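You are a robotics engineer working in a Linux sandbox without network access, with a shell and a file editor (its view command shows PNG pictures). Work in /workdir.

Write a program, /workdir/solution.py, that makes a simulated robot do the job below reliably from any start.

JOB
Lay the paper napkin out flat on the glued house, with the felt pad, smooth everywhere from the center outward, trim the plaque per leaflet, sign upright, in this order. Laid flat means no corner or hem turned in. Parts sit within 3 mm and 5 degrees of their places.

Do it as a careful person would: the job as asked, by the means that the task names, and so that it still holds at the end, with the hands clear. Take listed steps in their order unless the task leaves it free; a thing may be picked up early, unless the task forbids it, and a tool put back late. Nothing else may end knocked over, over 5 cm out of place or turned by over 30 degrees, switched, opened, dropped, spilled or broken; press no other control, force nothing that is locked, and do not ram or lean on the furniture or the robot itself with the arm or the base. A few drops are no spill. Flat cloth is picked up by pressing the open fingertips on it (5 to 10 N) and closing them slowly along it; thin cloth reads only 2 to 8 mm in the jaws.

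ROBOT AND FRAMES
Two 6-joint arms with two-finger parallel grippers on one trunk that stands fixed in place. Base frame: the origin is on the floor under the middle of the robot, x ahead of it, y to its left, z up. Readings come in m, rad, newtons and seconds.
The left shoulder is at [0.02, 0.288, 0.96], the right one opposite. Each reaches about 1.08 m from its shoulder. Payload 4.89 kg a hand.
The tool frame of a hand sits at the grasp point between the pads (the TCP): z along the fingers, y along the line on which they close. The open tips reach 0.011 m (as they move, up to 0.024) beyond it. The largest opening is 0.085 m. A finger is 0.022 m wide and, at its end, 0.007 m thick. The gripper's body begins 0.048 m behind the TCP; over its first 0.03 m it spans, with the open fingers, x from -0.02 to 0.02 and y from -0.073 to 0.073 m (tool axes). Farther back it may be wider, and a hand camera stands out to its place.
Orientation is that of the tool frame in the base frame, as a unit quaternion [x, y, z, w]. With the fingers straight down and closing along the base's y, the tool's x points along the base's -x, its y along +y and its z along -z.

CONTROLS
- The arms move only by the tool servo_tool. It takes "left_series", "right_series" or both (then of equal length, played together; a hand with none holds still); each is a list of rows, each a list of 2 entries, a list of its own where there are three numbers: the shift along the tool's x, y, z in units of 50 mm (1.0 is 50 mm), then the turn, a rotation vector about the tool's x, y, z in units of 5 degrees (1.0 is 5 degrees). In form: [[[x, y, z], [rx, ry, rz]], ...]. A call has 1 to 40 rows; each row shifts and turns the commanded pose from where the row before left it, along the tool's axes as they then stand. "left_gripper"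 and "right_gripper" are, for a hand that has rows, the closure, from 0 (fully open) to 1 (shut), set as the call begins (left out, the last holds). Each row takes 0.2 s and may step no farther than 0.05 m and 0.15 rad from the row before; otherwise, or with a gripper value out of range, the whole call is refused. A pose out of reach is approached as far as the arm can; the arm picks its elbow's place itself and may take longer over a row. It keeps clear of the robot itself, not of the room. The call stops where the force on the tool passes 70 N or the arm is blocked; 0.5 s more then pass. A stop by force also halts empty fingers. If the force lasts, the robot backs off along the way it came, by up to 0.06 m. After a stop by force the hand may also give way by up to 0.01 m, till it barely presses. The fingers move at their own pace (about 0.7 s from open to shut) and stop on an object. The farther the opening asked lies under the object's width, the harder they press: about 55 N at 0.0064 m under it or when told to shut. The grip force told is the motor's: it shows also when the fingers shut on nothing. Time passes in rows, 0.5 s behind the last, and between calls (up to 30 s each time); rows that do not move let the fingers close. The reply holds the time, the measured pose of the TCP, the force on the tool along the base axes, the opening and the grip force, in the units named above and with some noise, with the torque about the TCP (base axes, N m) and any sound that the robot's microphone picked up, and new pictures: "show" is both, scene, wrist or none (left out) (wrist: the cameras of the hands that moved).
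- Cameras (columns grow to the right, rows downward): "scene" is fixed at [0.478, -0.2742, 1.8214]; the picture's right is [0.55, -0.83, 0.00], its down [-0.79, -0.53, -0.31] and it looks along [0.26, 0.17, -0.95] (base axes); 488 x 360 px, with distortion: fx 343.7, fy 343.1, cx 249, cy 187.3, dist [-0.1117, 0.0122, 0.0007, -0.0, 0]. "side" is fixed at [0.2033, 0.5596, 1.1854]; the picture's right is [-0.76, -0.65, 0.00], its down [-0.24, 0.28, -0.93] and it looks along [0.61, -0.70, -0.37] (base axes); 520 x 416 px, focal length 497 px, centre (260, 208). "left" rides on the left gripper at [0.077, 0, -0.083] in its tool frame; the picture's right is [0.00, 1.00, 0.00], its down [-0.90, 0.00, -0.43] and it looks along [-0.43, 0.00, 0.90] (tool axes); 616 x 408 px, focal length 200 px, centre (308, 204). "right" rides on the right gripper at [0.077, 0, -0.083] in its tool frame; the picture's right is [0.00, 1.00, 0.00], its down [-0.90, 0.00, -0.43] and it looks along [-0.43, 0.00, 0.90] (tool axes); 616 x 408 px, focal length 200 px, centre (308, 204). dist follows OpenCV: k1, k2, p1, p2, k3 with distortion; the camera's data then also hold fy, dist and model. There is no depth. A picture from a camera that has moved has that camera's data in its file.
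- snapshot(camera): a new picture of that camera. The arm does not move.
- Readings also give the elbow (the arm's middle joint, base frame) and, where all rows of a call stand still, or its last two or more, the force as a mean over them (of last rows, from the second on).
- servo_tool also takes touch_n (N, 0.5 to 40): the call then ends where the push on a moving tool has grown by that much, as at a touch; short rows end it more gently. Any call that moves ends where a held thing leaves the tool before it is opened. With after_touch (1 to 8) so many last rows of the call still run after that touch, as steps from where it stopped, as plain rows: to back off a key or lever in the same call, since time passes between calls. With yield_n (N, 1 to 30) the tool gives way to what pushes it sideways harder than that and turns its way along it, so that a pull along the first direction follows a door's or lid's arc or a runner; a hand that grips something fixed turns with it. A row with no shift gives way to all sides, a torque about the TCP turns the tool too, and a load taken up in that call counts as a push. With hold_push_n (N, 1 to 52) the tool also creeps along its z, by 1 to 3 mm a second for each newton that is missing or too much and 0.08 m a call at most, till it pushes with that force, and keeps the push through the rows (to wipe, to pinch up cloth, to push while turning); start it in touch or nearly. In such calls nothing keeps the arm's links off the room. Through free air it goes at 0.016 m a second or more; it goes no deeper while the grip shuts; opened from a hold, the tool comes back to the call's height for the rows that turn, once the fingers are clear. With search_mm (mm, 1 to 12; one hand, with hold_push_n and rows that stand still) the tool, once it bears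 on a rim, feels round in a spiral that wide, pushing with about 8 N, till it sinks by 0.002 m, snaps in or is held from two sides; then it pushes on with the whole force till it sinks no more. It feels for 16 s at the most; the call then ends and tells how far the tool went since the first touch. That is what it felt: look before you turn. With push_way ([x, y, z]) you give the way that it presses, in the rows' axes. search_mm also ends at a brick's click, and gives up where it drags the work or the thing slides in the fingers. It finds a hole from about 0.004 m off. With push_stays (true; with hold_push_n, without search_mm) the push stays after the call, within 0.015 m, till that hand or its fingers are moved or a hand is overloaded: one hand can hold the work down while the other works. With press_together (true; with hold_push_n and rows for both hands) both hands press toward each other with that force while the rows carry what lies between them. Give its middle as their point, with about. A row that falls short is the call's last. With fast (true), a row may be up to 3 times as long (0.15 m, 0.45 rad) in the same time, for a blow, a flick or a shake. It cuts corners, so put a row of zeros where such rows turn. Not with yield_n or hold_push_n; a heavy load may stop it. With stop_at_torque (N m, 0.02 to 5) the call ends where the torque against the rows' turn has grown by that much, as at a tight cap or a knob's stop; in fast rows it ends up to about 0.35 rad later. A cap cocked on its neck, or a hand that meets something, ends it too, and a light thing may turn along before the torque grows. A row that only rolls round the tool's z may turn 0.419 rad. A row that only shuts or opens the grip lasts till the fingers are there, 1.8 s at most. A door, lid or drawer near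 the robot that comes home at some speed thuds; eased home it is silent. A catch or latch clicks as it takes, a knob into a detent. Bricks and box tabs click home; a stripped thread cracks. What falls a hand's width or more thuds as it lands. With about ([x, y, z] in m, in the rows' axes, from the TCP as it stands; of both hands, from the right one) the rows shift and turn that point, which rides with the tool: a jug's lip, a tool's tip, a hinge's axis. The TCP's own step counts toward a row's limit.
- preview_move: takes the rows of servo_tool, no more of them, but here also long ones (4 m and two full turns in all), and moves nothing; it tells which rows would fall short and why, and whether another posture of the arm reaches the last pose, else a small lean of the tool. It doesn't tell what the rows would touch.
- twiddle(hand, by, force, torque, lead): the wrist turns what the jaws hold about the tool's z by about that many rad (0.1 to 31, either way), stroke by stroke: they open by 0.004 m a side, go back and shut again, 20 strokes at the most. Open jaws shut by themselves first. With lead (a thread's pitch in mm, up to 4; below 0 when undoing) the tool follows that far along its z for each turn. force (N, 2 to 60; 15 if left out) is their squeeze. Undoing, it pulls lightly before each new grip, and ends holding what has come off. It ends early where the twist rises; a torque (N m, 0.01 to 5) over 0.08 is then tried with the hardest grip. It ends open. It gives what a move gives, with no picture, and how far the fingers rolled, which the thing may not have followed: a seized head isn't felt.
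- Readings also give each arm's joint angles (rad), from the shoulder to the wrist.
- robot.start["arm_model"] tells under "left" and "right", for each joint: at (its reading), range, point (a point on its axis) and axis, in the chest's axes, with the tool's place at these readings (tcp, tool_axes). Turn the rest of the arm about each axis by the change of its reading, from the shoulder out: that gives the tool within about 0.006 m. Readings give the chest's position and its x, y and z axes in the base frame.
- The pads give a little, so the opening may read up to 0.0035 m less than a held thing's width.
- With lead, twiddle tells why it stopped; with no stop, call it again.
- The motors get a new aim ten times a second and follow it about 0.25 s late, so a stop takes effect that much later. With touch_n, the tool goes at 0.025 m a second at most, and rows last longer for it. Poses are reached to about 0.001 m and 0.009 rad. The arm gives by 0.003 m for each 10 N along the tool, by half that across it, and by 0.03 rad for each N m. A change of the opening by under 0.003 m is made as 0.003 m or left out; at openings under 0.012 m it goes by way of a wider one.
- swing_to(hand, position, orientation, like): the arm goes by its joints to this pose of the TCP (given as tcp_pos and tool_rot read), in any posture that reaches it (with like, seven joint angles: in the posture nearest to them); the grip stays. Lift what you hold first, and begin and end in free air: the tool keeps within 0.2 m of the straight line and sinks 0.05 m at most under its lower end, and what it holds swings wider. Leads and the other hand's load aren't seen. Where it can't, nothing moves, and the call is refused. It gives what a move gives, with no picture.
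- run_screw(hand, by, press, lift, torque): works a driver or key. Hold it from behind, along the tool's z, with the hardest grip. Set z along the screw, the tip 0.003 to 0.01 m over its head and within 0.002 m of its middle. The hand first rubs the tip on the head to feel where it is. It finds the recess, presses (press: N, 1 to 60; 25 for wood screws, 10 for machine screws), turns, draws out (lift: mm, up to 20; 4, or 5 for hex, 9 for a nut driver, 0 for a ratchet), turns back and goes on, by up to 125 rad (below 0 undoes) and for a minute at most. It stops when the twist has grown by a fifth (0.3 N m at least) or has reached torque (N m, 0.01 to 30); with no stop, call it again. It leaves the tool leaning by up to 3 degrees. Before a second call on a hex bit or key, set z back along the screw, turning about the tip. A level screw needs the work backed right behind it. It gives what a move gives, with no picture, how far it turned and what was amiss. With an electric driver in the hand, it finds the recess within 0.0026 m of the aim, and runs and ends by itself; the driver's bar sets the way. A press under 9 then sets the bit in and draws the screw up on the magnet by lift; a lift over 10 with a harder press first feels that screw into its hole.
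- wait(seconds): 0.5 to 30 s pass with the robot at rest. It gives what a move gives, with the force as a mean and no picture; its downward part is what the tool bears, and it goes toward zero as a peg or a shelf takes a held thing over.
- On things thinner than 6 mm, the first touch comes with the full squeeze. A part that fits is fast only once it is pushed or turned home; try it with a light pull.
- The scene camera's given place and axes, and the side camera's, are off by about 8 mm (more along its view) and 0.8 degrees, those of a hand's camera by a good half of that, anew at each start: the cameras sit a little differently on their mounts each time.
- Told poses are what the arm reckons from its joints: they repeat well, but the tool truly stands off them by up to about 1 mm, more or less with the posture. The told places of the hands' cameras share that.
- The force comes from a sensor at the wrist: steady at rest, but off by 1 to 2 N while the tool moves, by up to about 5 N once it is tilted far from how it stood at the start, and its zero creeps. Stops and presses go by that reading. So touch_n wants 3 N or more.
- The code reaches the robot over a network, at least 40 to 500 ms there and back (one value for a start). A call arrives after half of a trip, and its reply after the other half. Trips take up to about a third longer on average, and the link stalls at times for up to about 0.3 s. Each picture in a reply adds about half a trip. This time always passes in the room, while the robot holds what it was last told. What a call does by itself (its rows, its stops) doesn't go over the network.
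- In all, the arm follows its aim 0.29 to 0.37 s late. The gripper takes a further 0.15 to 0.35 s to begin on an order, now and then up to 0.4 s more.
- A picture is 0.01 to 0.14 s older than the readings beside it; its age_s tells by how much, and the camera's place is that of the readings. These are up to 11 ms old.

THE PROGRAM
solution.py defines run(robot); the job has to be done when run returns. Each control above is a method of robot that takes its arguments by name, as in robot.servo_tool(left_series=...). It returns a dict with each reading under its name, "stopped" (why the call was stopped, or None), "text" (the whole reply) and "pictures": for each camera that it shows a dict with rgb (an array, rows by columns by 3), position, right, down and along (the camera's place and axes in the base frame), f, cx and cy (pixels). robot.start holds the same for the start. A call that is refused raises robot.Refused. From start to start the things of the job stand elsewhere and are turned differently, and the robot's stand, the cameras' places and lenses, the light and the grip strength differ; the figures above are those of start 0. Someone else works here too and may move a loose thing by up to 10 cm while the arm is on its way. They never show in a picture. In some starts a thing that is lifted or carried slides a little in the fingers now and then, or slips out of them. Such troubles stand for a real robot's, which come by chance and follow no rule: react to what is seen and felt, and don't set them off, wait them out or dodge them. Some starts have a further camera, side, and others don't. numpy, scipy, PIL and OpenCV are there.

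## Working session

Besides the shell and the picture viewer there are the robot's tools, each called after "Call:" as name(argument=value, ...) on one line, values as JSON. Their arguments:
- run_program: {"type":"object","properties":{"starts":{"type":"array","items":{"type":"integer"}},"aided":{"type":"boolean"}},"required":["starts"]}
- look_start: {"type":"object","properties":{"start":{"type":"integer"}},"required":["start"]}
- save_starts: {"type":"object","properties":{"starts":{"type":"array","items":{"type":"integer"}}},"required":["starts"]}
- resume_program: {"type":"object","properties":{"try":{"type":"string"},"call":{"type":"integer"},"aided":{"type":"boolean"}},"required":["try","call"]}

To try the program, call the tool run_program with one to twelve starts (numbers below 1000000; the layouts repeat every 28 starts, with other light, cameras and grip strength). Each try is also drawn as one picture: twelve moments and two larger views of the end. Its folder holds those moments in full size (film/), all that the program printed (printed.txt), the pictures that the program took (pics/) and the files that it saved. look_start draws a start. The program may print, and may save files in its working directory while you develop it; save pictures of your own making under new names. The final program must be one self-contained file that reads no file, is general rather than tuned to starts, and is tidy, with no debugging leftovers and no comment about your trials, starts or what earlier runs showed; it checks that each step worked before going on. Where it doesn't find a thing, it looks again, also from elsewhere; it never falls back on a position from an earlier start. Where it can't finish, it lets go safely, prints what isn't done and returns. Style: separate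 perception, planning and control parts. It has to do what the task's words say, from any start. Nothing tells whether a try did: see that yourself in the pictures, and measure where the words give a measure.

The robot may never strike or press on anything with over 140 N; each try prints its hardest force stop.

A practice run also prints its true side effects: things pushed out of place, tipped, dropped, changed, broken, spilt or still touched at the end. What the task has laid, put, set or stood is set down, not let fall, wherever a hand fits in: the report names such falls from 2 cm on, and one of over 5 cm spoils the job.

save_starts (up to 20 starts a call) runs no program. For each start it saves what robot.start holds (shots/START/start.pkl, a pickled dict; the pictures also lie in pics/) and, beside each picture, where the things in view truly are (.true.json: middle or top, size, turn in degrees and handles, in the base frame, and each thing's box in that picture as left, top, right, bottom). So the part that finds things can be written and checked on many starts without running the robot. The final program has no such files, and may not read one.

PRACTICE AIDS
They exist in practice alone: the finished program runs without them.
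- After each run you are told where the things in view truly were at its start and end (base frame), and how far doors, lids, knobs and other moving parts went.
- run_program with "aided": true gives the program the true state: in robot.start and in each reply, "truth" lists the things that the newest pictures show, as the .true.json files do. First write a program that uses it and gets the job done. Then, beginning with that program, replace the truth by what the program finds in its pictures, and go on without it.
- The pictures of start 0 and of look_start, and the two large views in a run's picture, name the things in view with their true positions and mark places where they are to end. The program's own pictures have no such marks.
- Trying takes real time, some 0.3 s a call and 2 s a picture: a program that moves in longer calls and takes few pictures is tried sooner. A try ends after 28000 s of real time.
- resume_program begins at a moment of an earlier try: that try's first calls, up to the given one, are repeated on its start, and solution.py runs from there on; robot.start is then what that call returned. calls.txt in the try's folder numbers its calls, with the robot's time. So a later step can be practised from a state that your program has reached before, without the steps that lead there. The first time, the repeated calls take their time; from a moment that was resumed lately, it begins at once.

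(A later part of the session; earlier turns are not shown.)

```bash
cd /workdir; ls; ls exp tools runs | head -120; cat exp/base.py
```

```text
exp
pics
runs
shots
solution.py
start0
tools
v
exp:
base.py
e1.py
e10.py
e11.py
e12.py
e13.py
e14.py
e15.py
e16.py
e17.py
e18.py
e19.py
e2.py
e20.py
e21.py
e22.py
e23.py
e24.py
e25.py
e26.py
e27.py
e28.py
e29.py
e3.py
e30.py
e31.py
e32.py
e33.py
e4.py
e5.py
e6.py
e7.py
e8.py
e9.py

runs:
002_start1
004_start0
005_start0
006_start0
007_start0
008_start0
009_start0
010_start0
011_start12
011_start3
011_start4
011_start5
011_start6
011_start8
012_start1
012_start3
012_start4
012_start5
012_start6
012_start8
013_start1
013_start3
013_start4
013_start5
013_start6
013_start8
014_start3
014_start5
014_start8
015_start8
016_start8
017_start8
018_start1
018_start4
018_start5
019_start8
020_start8
021_start8
022_start8
023_start8
024_start8
025_start1
025_start4
025_start5
026_start1
026_start4
026_start5
027_start8
028_start8
029_start8
030_start8
031_start8
032_start1
032_start12
032_start4
032_start5
032_start6
032_start8
033_start1
033_start12
033_start29
033_start3
033_start31
033_start32
033_start33
033_start34
033_start4
033_start5
033_start6
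033_start8
034_start1
034_start12
034_start3
034_start4
034_start5
034_start6
034_start8
035_start6
036_start6
037_start6
038_start6
039_start6
040_start6
import numpy as np, cv2, time, pickle
from scipy.spatial.transform import Rotation as Rot
np.set_printoptions(precision=4,suppress=True,linewidth=200)
DOWN=np.diag([-1.,1,-1])
def Rz(a): return Rot.from_euler('z',a).as_matrix()
def Ry(a): return Rot.from_euler('y',a).as_matrix()
def down(yaw,pitch=0): return Rz(np.radians(yaw))@Ry(-np.radians(pitch))@DOWN
class Bot:
    def __init__(s,robot):
        s.r=robot; s.last=robot.start
    def pose(s,h):
        return np.array(s.last[h+'_tcp_pos'],float),Rot.from_quat(s.last[h+'_tool_rot']).as_matrix()
    def rows(s,p,R,way,step=0.04,turn=0.13):
        out=[]
        for p1,R1 in way:
            p1=np.array(p1,float)
            rv=Rot.from_matrix(R.T@R1).as_rotvec()
            n=max(1,int(np.ceil(max(np.linalg.norm(p1-p)/step,np.linalg.norm(rv)/turn))))
            d=(p1-p)/n
            for k in range(n):
                out.append([list(R.T@d/0.05),list(np.degrees(rv/n)/5)])
                R=R@Rot.from_rotvec(rv/n).as_matrix()
            p=p1
        return out
    def servo(s,h,rows,grip=None,**kw):
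        for i in range(0,len(rows),40):
            a={h+'_series':rows[i:i+40]}
            if grip is not None: a[h+'_gripper']=grip
            s.last=s.r.servo_tool(**a,**kw)
            if s.last['stopped']: print('stopped',s.last['stopped']); break
        return s.last
    def go(s,h,way,grip=None,step=0.04,turn=0.13,still=0,**kw):
        p,R=s.pose(h)
        r=s.servo(h,s.rows(p,R,way,step,turn)+[[[0,0,0],[0,0,0]]]*still,grip,**kw)
        p,R=s.pose(h)
        print(h,'t',r['clock'],'at',p,'err',p-way[-1][0],'rot',np.degrees(Rot.from_matrix(R@way[-1][1].T).as_rotvec()),'F',r[h+'_ft_force'],'w',r[h+'_width'],'q',r[h+'_joint angles'])
        return r
    def snap(s,c):
        r=s.r.snapshot(camera=c); return r
Z=[[0,0,0],[0,0,0]]
def tr(r,name='paper napkin'):
    for t in r.get('truth',[]):
        if t['name']==name: print('   TRUTH',{k:v for k,v in t.items() if k!='box'})
def lookat(cam,target,yaw):
    cam=np.array(cam,float); d=np.array(target)-cam
    pitch=np.degrees(np.arctan2(np.hypot(d[0],d[1]),-d[2]))-25.4
    R=down(np.degrees(np.arctan2(d[1],d[0])),pitch)
    return cam-R@np.array([0.077,0,-0.083]),R
def pinch(b,h,x,y,yaw,g0,z=0.74,N=7):
    b.go(h,[([x,y,z+0.08],down(yaw))],grip=g0)
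    b.go(h,[([x,y,z+0.033],down(yaw))])
    b.go(h,[([x,y,z+0.01],down(yaw))],step=0.002,touch_n=4)
    r=b.servo(h,[Z]*5,hold_push_n=N)
    for g in np.linspace(g0,1,int(round((1-g0)/0.1))+1)[1:]:
        r=b.servo(h,[Z]*3,grip=float(g),hold_push_n=N); print(g,r[h+'_width'],r[h+'_tcp_pos'],r[h+'_ft_force'],r[h+'_finger_force'])
def tr(r,name='paper napkin'):
    for t in r.get('truth',[]):
        if t['name']==name: print('   TRUTH',{k:v for k,v in t.items() if k not in('box','name','corners')})
def rot2(a): a=np.radians(a); return np.array([[np.cos(a),-np.sin(a)],[np.sin(a),np.cos(a)]])
def quiet(b,h,way,**kw):
    p,R=b.pose(h); step=kw.pop('step',0.04)
    a={h+'_series':b.rows(p,R,way,step)}
    b.last=b.r.servo_tool(**a,**kw); return b.last
def st(b,h,tag=''):
    r=b.last; print(tag,r['clock'],r[h+'_tcp_pos'],'F',r[h+'_ft_force'],'T',r[h+'_wrist_torque'],'w',r[h+'_width'],r[h+'_finger_force'],r['stopped'],[l for l in r['text'].split('\n') if 'sound' in l or 'click' in l or 'heard' in l])
STARTS= {0: [0.546, 0.133, 1.072, 0.539, -0.391, 1.01], 1: [0.534, 0.169, 1.047, 0.651, -0.313, 1.052], 2: [0.526, 0.195, 1.092, 0.541, -0.311, 1.066], 3: [0.54, 0.148, 1.071, 0.577, -0.344, 1.098], 4: [0.581, 0.127, 1.103, 0.511, -0.23, 1.109], 5: [0.542, 0.142, 1.022, 0.713, -0.28, 1.012], 6: [0.536, 0.165, 1.072, 0.636, -0.339, 1.112], 7: [0.558, 0.056, 1.032, 0.481, -0.358, 1.044], 8: [0.645, 0.291, 1.103, 0.641, -0.311, 1.036], 9: [0.666, 0.233, 1.052, 0.509, -0.235, 1.088], 10: [0.551, 0.104, 1.059, 0.504, -0.245, 1.073], 11: [0.529, 0.184, 1.105, 0.623, -0.325, 1.056], 12: [0.634, 0.204, 1.014, 0.655, -0.294, 1.052], 13: [0.651, 0.214, 1.012, 0.582, -0.269, 1.008], 14: [0.657, 0.216, 1.03, 0.644, -0.408, 1.077], 15: [0.534, 0.168, 1.068, 0.623, -0.396, 1.106], 16: [0.537,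 0.161, 1.105, 0.636, -0.241, 1.097], 17: [0.55, 0.11, 1.063, 0.692, -0.395, 1.042], 18: [0.544, 0.139, 1.117, 0.622, -0.382, 1.026], 19: [0.599, 0.138, 1.063, 0.578, -0.309, 1.068], 20: [0.517, 0.216, 1.111, 0.622, -0.303, 1.07], 21: [0.583, 0.204, 1.109, 0.562, -0.227, 1.064], 22: [0.524, 0.2, 1.084, 0.551, -0.263, 1.067], 23: [0.593, 0.17, 1.074, 0.679, -0.398, 1.087], 24: [0.536, 0.166, 1.055, 0.593, -0.374, 1.073], 25: [0.546, 0.124, 1.118, 0.557, -0.259, 1.065], 26: [0.539, 0.153, 1.093, 0.519, -0.211, 1.111], 27: [0.591, 0.213, 1.11, 0.543, -0.246, 1.074], 28: [0.558, 0.057, 1.052, 0.577, -0.346, 1.053], 29: [0.597, 0.17, 1.078, 0.627, -0.402, 1.043], 30: [0.625, 0.153, 1.069, 0.642, -0.332, 1.064], 31: [0.548, 0.115, 1.038, 0.69, -0.32, 1.059], 32: [0.584, 0.218, 1.043, 0.575, -0.312, 1.054], 33: [0.542, 0.141, 1.076, 0.574, -0.301, 1.083], 34: [0.512, 0.227, 1.083, 0.609, -0.243, 1.03], 35: [0.543, 0.138, 1.024, 0.518, -0.289, 1.117], 36: [0.535, 0.164, 1.063, 0.667, -0.378, 1.097], 37: [0.599, 0.269, 1.041, 0.526, -0.193, 1.087], 38: [0.568, 0.219, 1.091, 0.571, -0.307, 1.056], 39: [0.536, 0.164, 1.018, 0.606, -0.355, 1.043]}
def which(robot):
    v=np.r_[robot.start['left_tcp_pos'],robot.start['right_tcp_pos']]
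    return min(STARTS,key=lambda k:np.abs(v-STARTS[k]).sum())
def thing(r,name):
    return [t for t in r.get('truth',[]) if t['name']==name][0]
def brief(r,PL,A,tag=''):
    try: t=thing(r,'paper napkin')
    except IndexError: print(tag,'unseen'); return
    C=np.array(t['own_corners']); q=(C[:,:2]-PL)@rot2(A)*1e3-np.array([(-54,-84),(54,-84),(54,24),(-54,24)])
    c=(np.array(t['centre'][:2])-PL)@rot2(A)*1e3-[0,-16]
    print(tag,'c',np.round(c).astype(int),'corners',np.round(q).astype(int).tolist(),'z',np.round(C[:,2]*1e3-778).astype(int),'top',round(t['top_z']*1e3-778),'open',t['lies_open'])
import builtins
_go=Bot.go
def go(s,h,way,grip=None,step=0.04,turn=0.13,still=0,**kw):
    p,R=s.pose(h)
    return s.servo(h,s.rows(p,R,way,step,turn)+[Z]*still,grip,**kw)
Bot.go=go
def servo(s,h,rows,grip=None,**kw):
    for i in range(0,len(rows),40):
        a={h+'_series':rows[i:i+40]}
        if grip is not None: a[h+'_gripper']=grip
        s.last=s.r.servo_tool(**a,**kw)
        if s.last['stopped']:
            if 'as much as was asked' not in s.last['stopped']: print('stopped',s.last['stopped'])
            break
    return s.last
Bot.servo=servo

def wrap(a,p=180): return (a+p/2)%p-p/2
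def getpad(b,h,robot,zg=0.782):
    t=thing(robot.start,'felt pad'); xy=t['centre'][:2]; yaw=wrap(t['yaw'])
    p,R=b.pose(h)
    b.go(h,[([p[0],p[1],max(p[2],0.88)],R),([*xy,0.88],down(yaw))],grip=0.3)
    b.go(h,[([*xy,zg],down(yaw))],step=0.02,still=2)
    b.servo(h,[Z]*4,grip=1)
    b.go(h,[([*xy,0.85],down(yaw))],step=0.02)
def nap(b,cam='scene'):
    try: t=thing(b.snap(cam),'paper napkin')
    except IndexError: return None
    return t
def moved(t0,t):
    if t is None: return 'unseen'
    d=(np.array(t['own_corners'])-t0['own_corners'])*1e3
    return 'd%s top%d o%.2f'%(np.round(d[:,:2].mean(0)).astype(int).tolist(),round(t['top_z']*1e3-np.min(np.array(t['own_corners'])[:,2])*1e3),t['lies_open'])
def tipext(w): return np.interp(w,[0,17,25,34,42.5,51,59,68,77,85],[23.9,24.3,24.1,23.4,21.9,20.6,19.1,16.8,13.8,10.9])/1e3
def hold(b,h,xy,z,yaw,pitch,w,N):
    R=down(yaw,pitch); a=np.radians(pitch)
    # lowest edge of the tips on the point
    off=R@np.array([0.011*(1 if pitch>0 else -1 if pitch<0 else 0)*-1,0,tipext(w)])
    off2=R@np.array([0.011*(1 if pitch>0 else -1 if pitch<0 else 0),0,tipext(w)])
    off=off if off[2]<off2[2] else off2
    p=np.r_[xy,z]-off
    b.go(h,[(p+[0,0,0.06],R)],grip=1-w/85)
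    b.go(h,[(p+[0,0,0.008],R)],step=0.02)
    b.go(h,[(p+[0,0,-0.01],R)],step=0.002,touch_n=4)
    way=list(R.T@[0,0,-1.])
    b.servo(h,[Z]*5,hold_push_n=N,push_way=way,push_stays=True); st(b,h,'hold')
def frames(robot):
    t=thing(robot.start,'plaque'); PL=np.array(t['centre'][:2]); A=t['yaw']
    N=np.array(thing(robot.start,'paper napkin')['own_corners'])[:2,:2].mean(0)+[0.084,0]
    return PL,A,N
def lay(b,h,PL,A,N,u=0,v=-8,w=19,yaw=0,lift=0.86):
    x,y=N+rot2(-90)@[u/1e3,v/1e3]; g0=1-w/85
    b.go(h,[([x,y,0.82],down(yaw))],grip=g0)
    b.go(h,[([x,y,0.773],down(yaw))])
    b.go(h,[([x,y,0.75],down(yaw))],step=0.002,touch_n=4)
    b.servo(h,[Z]*5,hold_push_n=7)
    for g in ((1+g0)/2,1): b.servo(h,[Z]*3,grip=float(g),hold_push_n=7)
    print('w',b.last[h+'_width'])
    b.go(h,[([x,y,lift],down(yaw))],step=0.02)
    X,Y=PL+rot2(A)@[u/1e3,v/1e3]; R=down(yaw+A+90)
    b.go(h,[([X,Y,lift],R)],step=0.02); brief(b.snap('right'),PL,A,'over')
    b.go(h,[([X,Y,0.812],R)],step=0.01)
    b.go(h,[([X,Y,0.79],R)],step=0.002,touch_n=4);brief(b.snap('right'),PL,A,'down')
    b.servo(h,[Z]*3,hold_push_n=5)
    for g in ((1+g0)/2,g0):
        b.servo(h,[Z]*3,grip=g,hold_push_n=5)
    b.go(h,[([X,Y,0.84],R)],step=0.01); brief(b.snap('right'),PL,A,'free')
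def spread(b,h,PL,A,u,v,yaw,w0,w1,N=4):
    X,Y=PL+rot2(A)@[u/1e3,v/1e3]; R=down(yaw+A+90); z=0.778+tipext(w0)
    b.go(h,[([X,Y,z+0.025],R)],grip=1-w0/85,still=2)
    b.go(h,[([X,Y,z+0.006],R)],step=0.01)
    b.go(h,[([X,Y,z-0.01],R)],step=0.002,touch_n=3)
    b.servo(h,[Z]*3,hold_push_n=N)
    for w in np.linspace(w0,w1,int(np.ceil((w1-w0)/5))+1)[1:]:
        b.servo(h,[Z]*4,grip=float(1-w/85),hold_push_n=N)
    b.go(h,[([X,Y,z+0.035],R)],step=0.01); brief(b.snap('right'),PL,A,'spread %d %d %d'%(u,v,yaw))
def stroke(b,h,PL,A,a,e,yaw,N,step=0.006,z=0.82,cam='right',R=None):
    R=down(A+90+yaw) if R is None else R
    P=PL+rot2(A)@np.array(a)/1e3; E=PL+rot2(A)@np.array(e)/1e3
    b.go(h,[([*P,z+0.015],R)])
    b.go(h,[([*P,z-0.01],R)],step=0.002,touch_n=3)
    b.servo(h,[Z]*3,hold_push_n=N); p,_=b.pose(h)
    r=quiet(b,h,[(p+np.r_[E-P,0],R)],step=step,hold_push_n=N)
    F=r[h+'_ft_force']; zz=r[h+'_tcp_pos'][2]
    b.go(h,[([*E,z+0.02],R)],step=0.02)
    brief(b.snap(cam),PL,A,'%s>%s N%s F%s z%.4f'%(a,e,N,F,zz))
def Rx(a): return Rot.from_euler('x',a).as_matrix()
def hold2(b,h,xy,z,R,w,N):
    tips=np.array([[sx*0.011,sy*(w/2e3+0.007),tipext(w)] for sx in(-1,1) for sy in(-1,1)])@R.T
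    low=tips[tips[:,2]<tips[:,2].min()+1e-4].mean(0)
    p=np.r_[xy,z]-low
    b.go(h,[(p+[0,0,0.05],R)],grip=1-w/85)
    b.go(h,[(p+[0,0,0.008],R)],step=0.02)
    b.go(h,[(p+[0,0,-0.01],R)],step=0.002,touch_n=4)
    b.servo(h,[Z]*5,hold_push_n=N,push_way=list(R.T@[0,0,-1.]),push_stays=True); st(b,h,'hold'); print(p)
def tstroke(b,h,PL,A,a,e,yaw,N,tilt,v=40,cam='right',up=0.042):
    P=PL+rot2(A)@np.array(a)/1e3; E=PL+rot2(A)@np.array(e)/1e3
    R=down(yaw); d=np.r_[E-P,0]; s=R[:,1]*np.sign(R[:,1]@d)
    Q=Rot.from_rotvec(np.cross([0,0,1],s)*np.radians(tilt)).as_matrix(); R=Q@R
    T=np.r_[P,0.778+0.015*abs(np.sin(np.radians(tilt)))]+Q@[0,0,up]
    p,_=b.pose(h)
    b.go(h,[(T+[0,0,0.02],R)]); b.go(h,[(T+[0,0,0.006],R)])
    b.go(h,[(T-[0,0,0.01],R)],step=0.002,touch_n=3)
    way=list(R.T@[0,0,-1.])
    b.servo(h,[Z]*3,hold_push_n=N,push_way=way); p,R1=b.pose(h)
    r=quiet(b,h,[(p+d,R1)],step=v*0.2/1e3,hold_push_n=N,push_way=way)
    F=r[h+'_ft_force']; zz=r[h+'_tcp_pos'][2]
    b.go(h,[(T+d+[0,0,0.025],R)],step=0.02)
    brief(b.snap(cam),PL,A,'%s>%s N%s t%s F%s z%.4f'%(a,e,N,tilt,F,zz))
def unhold(b,h):
    p,R=b.pose(h); b.go(h,[(p+[0,0,0.03],R)],step=0.01)
def dab(b,h,PL,A,a,e,R,N,zt,rows=1):
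    P=PL+rot2(A)@np.array(a)/1e3; E=PL+rot2(A)@np.array(e)/1e3
    off=-R[:,2]*0.042
    T=np.r_[P+off[:2],zt]; d=np.r_[E-P,0]
    p,_=b.pose(h)
    b.go(h,[([p[0],p[1],max(p[2],zt+0.018)],R),(T+[0,0,0.018],R),(T+[0,0,0.004],R)],step=0.03)
    b.go(h,[(T-[0,0,0.006],R)],step=0.0015,touch_n=3)
    way=list(R.T@[0,0,-1.])
    b.servo(h,[Z]*2+[[list(R.T@d/0.05/rows),[0,0,0]]]*rows,hold_push_n=N,push_way=way)
    return b.last[h+'_ft_force'][2],b.last[h+'_tcp_pos'][2]
def shuffle(b,h,PL,A,R,N,s,K,zt,cam='right'):
    c=np.array([0,-13.]); ends=np.array([(-42,-13),(42,-13),(0,62),(0,-62),(-42,-62),(40,28),(42,-62),(-40,28)])
    for k in range(K):
        for i,e in enumerate(ends):
            d=e-c; L=np.linalg.norm(d); d=d/L
            a=c+d*(L-s)*k/(K-1)
            F,z=dab(b,h,PL,A,a,a+d*s,R,N,zt)
            if i%2==1 or k==0:
                brief(b.snap(cam),PL,A,'%d %d F%.1f went%.1f'%(k,i,F,z))
def rub(b,h,PL,A,a,e,R,N,zt,v=30,cam='right'):
    P=PL+rot2(A)@np.array(a)/1e3; E=PL+rot2(A)@np.array(e)/1e3
    off=-R[:,2]*0.042
    T=np.r_[P+off[:2],zt]; d=np.r_[E-P,0]
    b.go(h,[(T+[0,0,0.035],R)],step=0.03); b.go(h,[(T+[0,0,0.005],R)],step=0.02)
    b.go(h,[(T-[0,0,0.006],R)],step=0.0015,touch_n=3)
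    way=list(R.T@[0,0,-1.]); rows=max(1,int(round(np.linalg.norm(d)*1e3/v/0.2)))
    b.servo(h,[Z]*3,hold_push_n=N,push_way=way); p0,_=b.pose(h)
    b.servo(h,[[list(R.T@d/0.05/rows),[0,0,0]]]*rows,hold_push_n=N,push_way=way)
    F=b.last[h+'_ft_force']; p,_=b.pose(h)
    b.go(h,[(p+[0,0,0.035],R)],step=0.02)
    r=b.snap(cam); brief(r,PL,A,'%s>%s N%s F%s went%s'%(a,e,N,F,np.round((p-p0)*1e3,1)))
    try: return thing(r,'paper napkin')['lies_open']>0.88
    except IndexError: return True
def dab(b,h,PL,A,a,e,R,N,zt,rows=1):
    P=PL+rot2(A)@np.array(a)/1e3; E=PL+rot2(A)@np.array(e)/1e3
    off=-R[:,2]*0.042
    T=np.r_[P+off[:2],zt]; d=np.r_[E-P,0]
    b.go(h,[(T+[0,0,0.03],R)],step=0.03); b.go(h,[(T+[0,0,0.004],R)],step=0.015)
    b.go(h,[(T-[0,0,0.006],R)],step=0.0015,touch_n=3)
    way=list(R.T@[0,0,-1.])
    b.servo(h,[Z]*2,hold_push_n=N,push_way=way); p0,_=b.pose(h)
    b.servo(h,[[list(R.T@d/0.05/rows),[0,0,0]]]*rows,hold_push_n=N,push_way=way)
    F=b.last[h+'_ft_force'][2]; p,R1=b.pose(h)
    b.servo(h,[[list(R.T@[0,0,0.015]/0.05),[0,0,0]]]*2)
    return F,np.linalg.norm((p-p0)[:2])*1e3
def edge(b,h,PL,A,a,e,yaw,N,tilt,v=40,cam='right',up=0.042):
    # a,e: path of the contact edge; tilt>0 leading edge down, about the closing axis
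    P=PL+rot2(A)@np.array(a)/1e3; E=PL+rot2(A)@np.array(e)/1e3
    R=down(yaw); d=np.r_[E-P,0]; s=R[:,0]*np.sign(R[:,0]@d)
    Q=Rot.from_rotvec(np.cross([0,0,1],s)*np.radians(tilt)).as_matrix(); R=Q@R
    T=np.r_[P,0.7787]+Q@(np.array([0,0,up])-s*0.025*np.sign(tilt))
    p,_=b.pose(h)
    b.go(h,[(T+[0,0,0.03],R)]); b.go(h,[(T+[0,0,0.005],R)],step=0.015)
    b.go(h,[(T-[0,0,0.01],R)],step=0.002,touch_n=3)
    way=list(R.T@[0,0,-1.])
    b.servo(h,[Z]*3,hold_push_n=N,push_way=way); p,R1=b.pose(h)
    r=quiet(b,h,[(p+d,R1)],step=v*0.2/1e3,hold_push_n=N,push_way=way)
    F=r[h+'_ft_force']; zz=r[h+'_tcp_pos'][2]-T[2]
    b.servo(h,[[list(R.T@[0,0,0.015]/0.05),[0,0,0]]]*2)
    brief(b.snap(cam),PL,A,'%s>%s N%s t%s F%s z%.4f'%(a,e,N,tilt,F,zz))
def att(yaw,pitch,roll): return Rz(np.radians(yaw))@Ry(-np.radians(pitch))@Rx(np.radians(roll))@DOWN
def trial(b,h,PL,A,R,N,s=8,up=0.042,cam='right',dirs=((0,1),(0,-1),(1,0),(-1,0))):
    pts=np.array([[sx*0.025,sy*0.015,up] for sx in(-1,1) for sy in(-1,1)])@R.T
    zt=0.7785-pts[:,2].min(); mid=pts.mean(0); out=[]
    t0=thing(b.snap(cam),'paper napkin')
    for d in dirs:
        P=PL+rot2(A)@[0,-0.013]; D=np.r_[rot2(A)@np.array(d)*s/1e3,0]
        T=np.r_[P-mid[:2],zt]
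        b.go(h,[(T+[0,0,0.03],R)],step=0.03); b.go(h,[(T+[0,0,0.004],R)],step=0.015)
        b.go(h,[(T-[0,0,0.008],R)],step=0.0015,touch_n=3)
        way=list(R.T@[0,0,-1.])
        b.servo(h,[Z]*3,hold_push_n=N,push_way=way)
        r=b.servo(h,[[list(R.T@D/0.05/2),[0,0,0]]]*2,hold_push_n=N,push_way=way)
        b.servo(h,[[list(R.T@[0,0,0.015]/0.05),[0,0,0]]]*2)
        t=thing(b.snap(cam),'paper napkin')
        m=(np.array(t['centre'][:2])-t0['centre'][:2])@rot2(A)*1e3; t0=t
        out.append('%3d,%3d top%2d F%.0f z%.1f'%(*np.round(m),t['top_z']*1e3-778,r[h+'_ft_force'][2],(r[h+'_tcp_pos'][2]-zt)*1e3))
    return ' | '.join(out),t['lies_open']>0.96 and t['top_z']<0.778+0.014
def topview(b,h,PL,A,z=0.875):
    R=down(0,-10); c=np.r_[PL+rot2(A)@[0,-0.005],0.778]
    cam=c+[-0.045,0,0.125]
    b.go(h,[(cam-R@[0.077,0,-0.083],R)],grip=0,still=1,show='wrist')
def brief(r,PL,A,tag=''):
    try: t=thing(r,'paper napkin')
    except IndexError: print(tag,'unseen'); return
    C=np.array(t['own_corners']); Q=(C[:,:2]-PL)@rot2(A)*1e3; q=Q-np.array([(-54,-84),(54,-84),(54,24),(-54,24)])
    c=(np.array(t['centre'][:2])-PL)@rot2(A)*1e3-[0,-16]
    L=[np.linalg.norm(Q[i]-Q[(i+1)%4])-108 for i in range(4)]
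    print(tag,'c',np.round(c).astype(int),'rot %.0f'%np.degrees(np.arctan2(*(Q[1]+Q[2]-Q[0]-Q[3])[::-1])),'BRTL',np.round(L).astype(int),'z',np.round(C[:,2]*1e3-778).astype(int),'top',round(t['top_z']*1e3-778),'open',t['lies_open'])
def watcher(b,PL):
    b.go('right',[([PL[0]-0.06,PL[1]-0.22,0.95],down(-90,-30)),([PL[0]-0.015,PL[1]-0.15,0.86],down(-90,-62))],grip=0)
def pick(b,h,N,u=0,v=-8,w=19,yaw=0,lift=0.86):
    x,y=N+rot2(-90)@[u/1e3,v/1e3]; g0=1-w/85
    b.go(h,[([x,y,0.82],down(yaw))],grip=g0)
    b.go(h,[([x,y,0.773],down(yaw))])
    b.go(h,[([x,y,0.75],down(yaw))],step=0.002,touch_n=4)
    b.servo(h,[Z]*5,hold_push_n=7)
    for g in ((1+g0)/2,1): b.servo(h,[Z]*3,grip=float(g),hold_push_n=7)
    print('w',b.last[h+'_width'])
    b.go(h,[([x,y,lift],down(yaw))],step=0.02)
def spread(b,h,PL,A,u,v,yaw,w0,w1,N=4,dw=5):
    X,Y=PL+rot2(A)@[u/1e3,v/1e3]; R=down(yaw+A+90); z=0.778+tipext(w0)
    b.go(h,[([X,Y,z+0.03],R)],grip=1-w0/85,still=2)
    b.go(h,[([X,Y,z+0.006],R)],step=0.01)
    b.go(h,[([X,Y,z-0.01],R)],step=0.002,touch_n=3)
    b.servo(h,[Z]*3,hold_push_n=N)
    for w in np.linspace(w0,w1,int(np.ceil((w1-w0)/dw))+1)[1:]:
        b.servo(h,[Z]*4,grip=float(1-w/85),hold_push_n=N)
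    b.go(h,[([X,Y,z+0.045],R)],step=0.01); brief(b.snap('right'),PL,A,'spread %d %d %d'%(u,v,yaw))
def softpad(b,h,xy,yaw,g=0.684,zg=0.782):
    p,R=b.pose(h)
    b.go(h,[([p[0],p[1],max(p[2],0.88)],R),([*xy,0.88],down(yaw))],grip=0.3)
    b.go(h,[([*xy,zg],down(yaw))],step=0.02,still=2)
    b.servo(h,[Z]*6,grip=g); print('pad',b.last[h+'_width'],b.last[h+'_finger_force'])
    b.go(h,[([*xy,0.86],down(yaw))],step=0.01)
def softpad(b,h,g=0.684,zg=0.782,cross=0):
    p,R=b.pose(h)
    b.go(h,[([p[0],p[1],0.92],R),([0.74,0.24,0.95],down(0))],grip=0.3)
    for k in range(3):
        t=thing(b.snap(h),'felt pad'); xy=t['centre'][:2]; yaw=wrap(t['yaw']+cross)
        b.go(h,[([*xy,0.86],down(yaw))],grip=0.3 if not cross else 0.1)
        if np.allclose(thing(b.snap(h),'felt pad')['centre'][:2],xy,atol=0.002): break
    b.go(h,[([*xy,zg],down(yaw))],step=0.02,still=2)
    b.servo(h,[Z]*6,grip=g); print('pad',b.last[h+'_width'],b.last[h+'_finger_force'])
    b.go(h,[([*xy,0.86],down(yaw))],step=0.01)
def softpad(b,h,g=0.684,zg=0.782,cross=0):
    p,R=b.pose(h)
    b.go(h,[([p[0],p[1],0.92],R),([0.74,0.24,0.95],down(0))],grip=0.3)
    for k in range(4):
        t=thing(b.snap(h),'felt pad'); xy=t['centre'][:2]; yaw=wrap(t['yaw']+cross)
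        b.go(h,[([*xy,0.86],down(yaw))],grip=0.3 if not cross else 0.1)
        for z in (0.84,0.82,0.80,zg):
            b.go(h,[([*xy,z],down(yaw))],step=0.02)
            L=[t for t in b.snap(h)['truth'] if t['name']=='felt pad']
            ok=bool(L) and np.allclose(L[0]['centre'][:2],xy,atol=0.002)
            if not ok: print('moved at',z); break
        if ok: break
        b.go(h,[([*xy,0.92],down(yaw))])
    b.servo(h,[Z]*6,grip=g); print('pad',b.last[h+'_width'],b.last[h+'_finger_force'])
    b.go(h,[([*xy,0.86],down(yaw))],step=0.01)
def sh(b,h,PL,A,a,d,R,N,zt,v=25,up=0.016):
    P=PL+rot2(A)@np.array(a)/1e3; D=np.r_[rot2(A)@np.array(d)/1e3,0]
    T=np.r_[P,zt]; p,_=b.pose(h)
    b.go(h,[([p[0],p[1],max(p[2],zt+up)],R),(T+[0,0,up],R),(T+[0,0,0.002],R)],step=0.02,still=1)
    rows=max(1,int(round(np.linalg.norm(d)/v/0.2)))
    b.servo(h,[Z]*3,hold_push_n=N); p0,_=b.pose(h)
    r=b.servo(h,[[list(R.T@D/0.05/rows),[0,0,0]]]*rows,hold_push_n=N); p,_=b.pose(h)
    F=r[h+'_ft_force'][2]
    b.servo(h,[[[0,0,-up/2/0.05],[0,0,0]]]*2)
    return F,p[2]
def rings(b,h,PL,A,R,N,zt,s=10,K=5,v=25):
    c=np.array([0,-12.]); ends=np.array([(-41,-12),(41,-12),(0,60),(0,-61),(-41,-61),(33,34),(41,-61),(-33,34)])
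    for k in range(K):
        for i in range(0,8,2):
            out=[]
            d=(ends[i]-ends[i+1]); d=d/np.linalg.norm(d)*s
            for e,dd in ((ends[i],d),(ends[i+1],-d)):
                a=c+(e-dd-c)*k/(K-1)
                F,z=sh(b,h,PL,A,a,dd,R,N,zt,v); out.append('F%.0f z%.1f'%(F,(z-zt)*1e3))
            r=b.snap('right'); brief(r,PL,A,'%d%d %s'%(k,i//2,' '.join(out)))
            t=thing(r,'paper napkin')
            if t['lies_open']<0.9 or np.linalg.norm(t['centre'][:2]-PL-rot2(A)@[0,-0.016])>0.02: return
def press(b,h,PL,A,a,R,N,zt,up=0.02,hold=3):
    P=PL+rot2(A)@np.array(a)/1e3
    T=np.r_[P,zt]; p,_=b.pose(h)
    b.go(h,[([p[0],p[1],max(p[2],zt+up)],R),(T+[0,0,up],R),(T+[0,0,0.002],R)],step=0.02,still=1)
    r=b.servo(h,[Z]*hold,hold_push_n=N); p,_=b.pose(h)
    F=r[h+'_ft_force'][2]
    b.servo(h,[[[0,0,-up/2/0.05],[0,0,0]]]*2)
    return F,p[2]
def state(r,PL,A):
    t=thing(r,'paper napkin'); C=np.array(t['own_corners']); Q=(C[:,:2]-PL)@rot2(A)*1e3
    L=np.array([np.linalg.norm(Q[i]-Q[(i+1)%4])-108 for i in range(4)])
    return (np.array(t['centre'][:2])-PL)@rot2(A)*1e3-[0,-16],L,t['top_z']*1e3-778,t['lies_open']
def sh(b,h,PL,A,a,d,R,N,zt,v=25,up=0.016):
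    P=PL+rot2(A)@np.array(a)/1e3; D=np.r_[rot2(A)@np.array(d)/1e3,0]
    T=np.r_[P,zt]; p,_=b.pose(h)
    b.go(h,[([p[0],p[1],max(p[2],zt+up)],R),(T+[0,0,up],R),(T+[0,0,0.002],R)],step=0.02,still=1)
    rows=max(1,int(round(np.linalg.norm(d)/v/0.2)))
    b.servo(h,[Z]*(3 if N<8 else 8),hold_push_n=N); p0,_=b.pose(h)
    r=b.servo(h,[[list(R.T@D/0.05/rows),[0,0,0]]]*rows,hold_push_n=N); p,_=b.pose(h)
    F=r[h+'_ft_force'][2]
    b.servo(h,[[[0,0,-(up+N*0.0003)/2/0.05],[0,0,0]]]*2)
    return F,(p-p0)[:2]@rot2(A)*1e3
def probe(b,h,PL,A,R,zt,configs,s=8,dirs=((1,0),(-1,0),(0,1),(0,-1))):
    c0,L0,_,_=state(b.snap('right'),PL,A)
    for N,v in configs:
        out=[]
        for d in dirs:
            F,m=sh(b,h,PL,A,(0,-12),np.array(d)*s,R,N,zt,v)
            c,L,top,op=state(b.snap('right'),PL,A)
            out.append('%3.0f,%3.0f>%3.0f,%3.0f'%(*m,*(c-c0))); c0=c
            if op<0.9 or np.linalg.norm(c)>25: break
        print('N%g v%g F%.0f'%(N,v,F),' |'.join(out),np.round(L).astype(int),'top%.0f'%top)
        if op<0.9 or np.linalg.norm(c)>25: break
def rings(b,h,PL,A,R,N,zt,s=10,K=5,v=25,dz=0):
    c=np.array([0,-12.]); ends=np.array([(-41,-12),(41,-12),(0,56),(0,-61),(-41,-61),(33,30),(41,-61),(-33,30)])
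    for k in range(K):
        out=[]
        for i in range(0,8,2):
            d=(ends[i]-ends[i+1]); d=d/np.linalg.norm(d)*s
            for e,dd in ((ends[i],d),(ends[i+1],-d)):
                sh(b,h,PL,A,c+(e-dd-c)*k/(K-1),dd,R,N,zt,v)
            try: cc,L,top,op=state(b.snap('right'),PL,A)
            except IndexError: cc,L,top,op=state(b.snap('scene'),PL,A)
            out.append('%s t%.0f'%(np.round(L).astype(int).tolist(),top+dz))
            if op<0.9 or np.linalg.norm(cc)>20: break
        print(k,' '.join(out),np.round(cc))
        if op<0.9 or np.linalg.norm(cc)>20: return
def pick2(b,h,N0,u=0,v=-70,w=19,wc=0,N=5,n=3,yaw=0,lift=0.88):
    x,y=N0+rot2(-90)@[u/1e3,v/1e3]; g0=1-w/85
    b.go(h,[([x,y,0.82],down(yaw))],grip=g0)
    b.go(h,[([x,y,0.773],down(yaw))])
    b.go(h,[([x,y,0.75],down(yaw))],step=0.002,touch_n=3)
    b.servo(h,[Z]*6,hold_push_n=N)
    for g in np.linspace(g0,1-wc/85,n+1)[1:]: b.servo(h,[Z]*3,grip=float(g),hold_push_n=N)
    b.go(h,[([x,y,lift],down(yaw))],step=0.02)
    return u,v,g0
def put2(b,h,PL,A,u,v,g0,z=0.778):
    X,Y=PL+rot2(A)@[u/1e3,v/1e3]; R=down(A+90)
    b.go(h,[([X,Y,0.88],R)],step=0.02)
    b.go(h,[([X,Y,z+0.034],R)],step=0.01)
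    b.go(h,[([X,Y,z+0.012],R)],step=0.002,touch_n=3)
    b.servo(h,[Z]*3,hold_push_n=4)
    for g in ((1+g0)/2,g0): b.servo(h,[Z]*3,grip=g,hold_push_n=4)
    b.go(h,[([X,Y,0.85],R)],step=0.01); brief(b.snap('right'),PL,A,'free')
```

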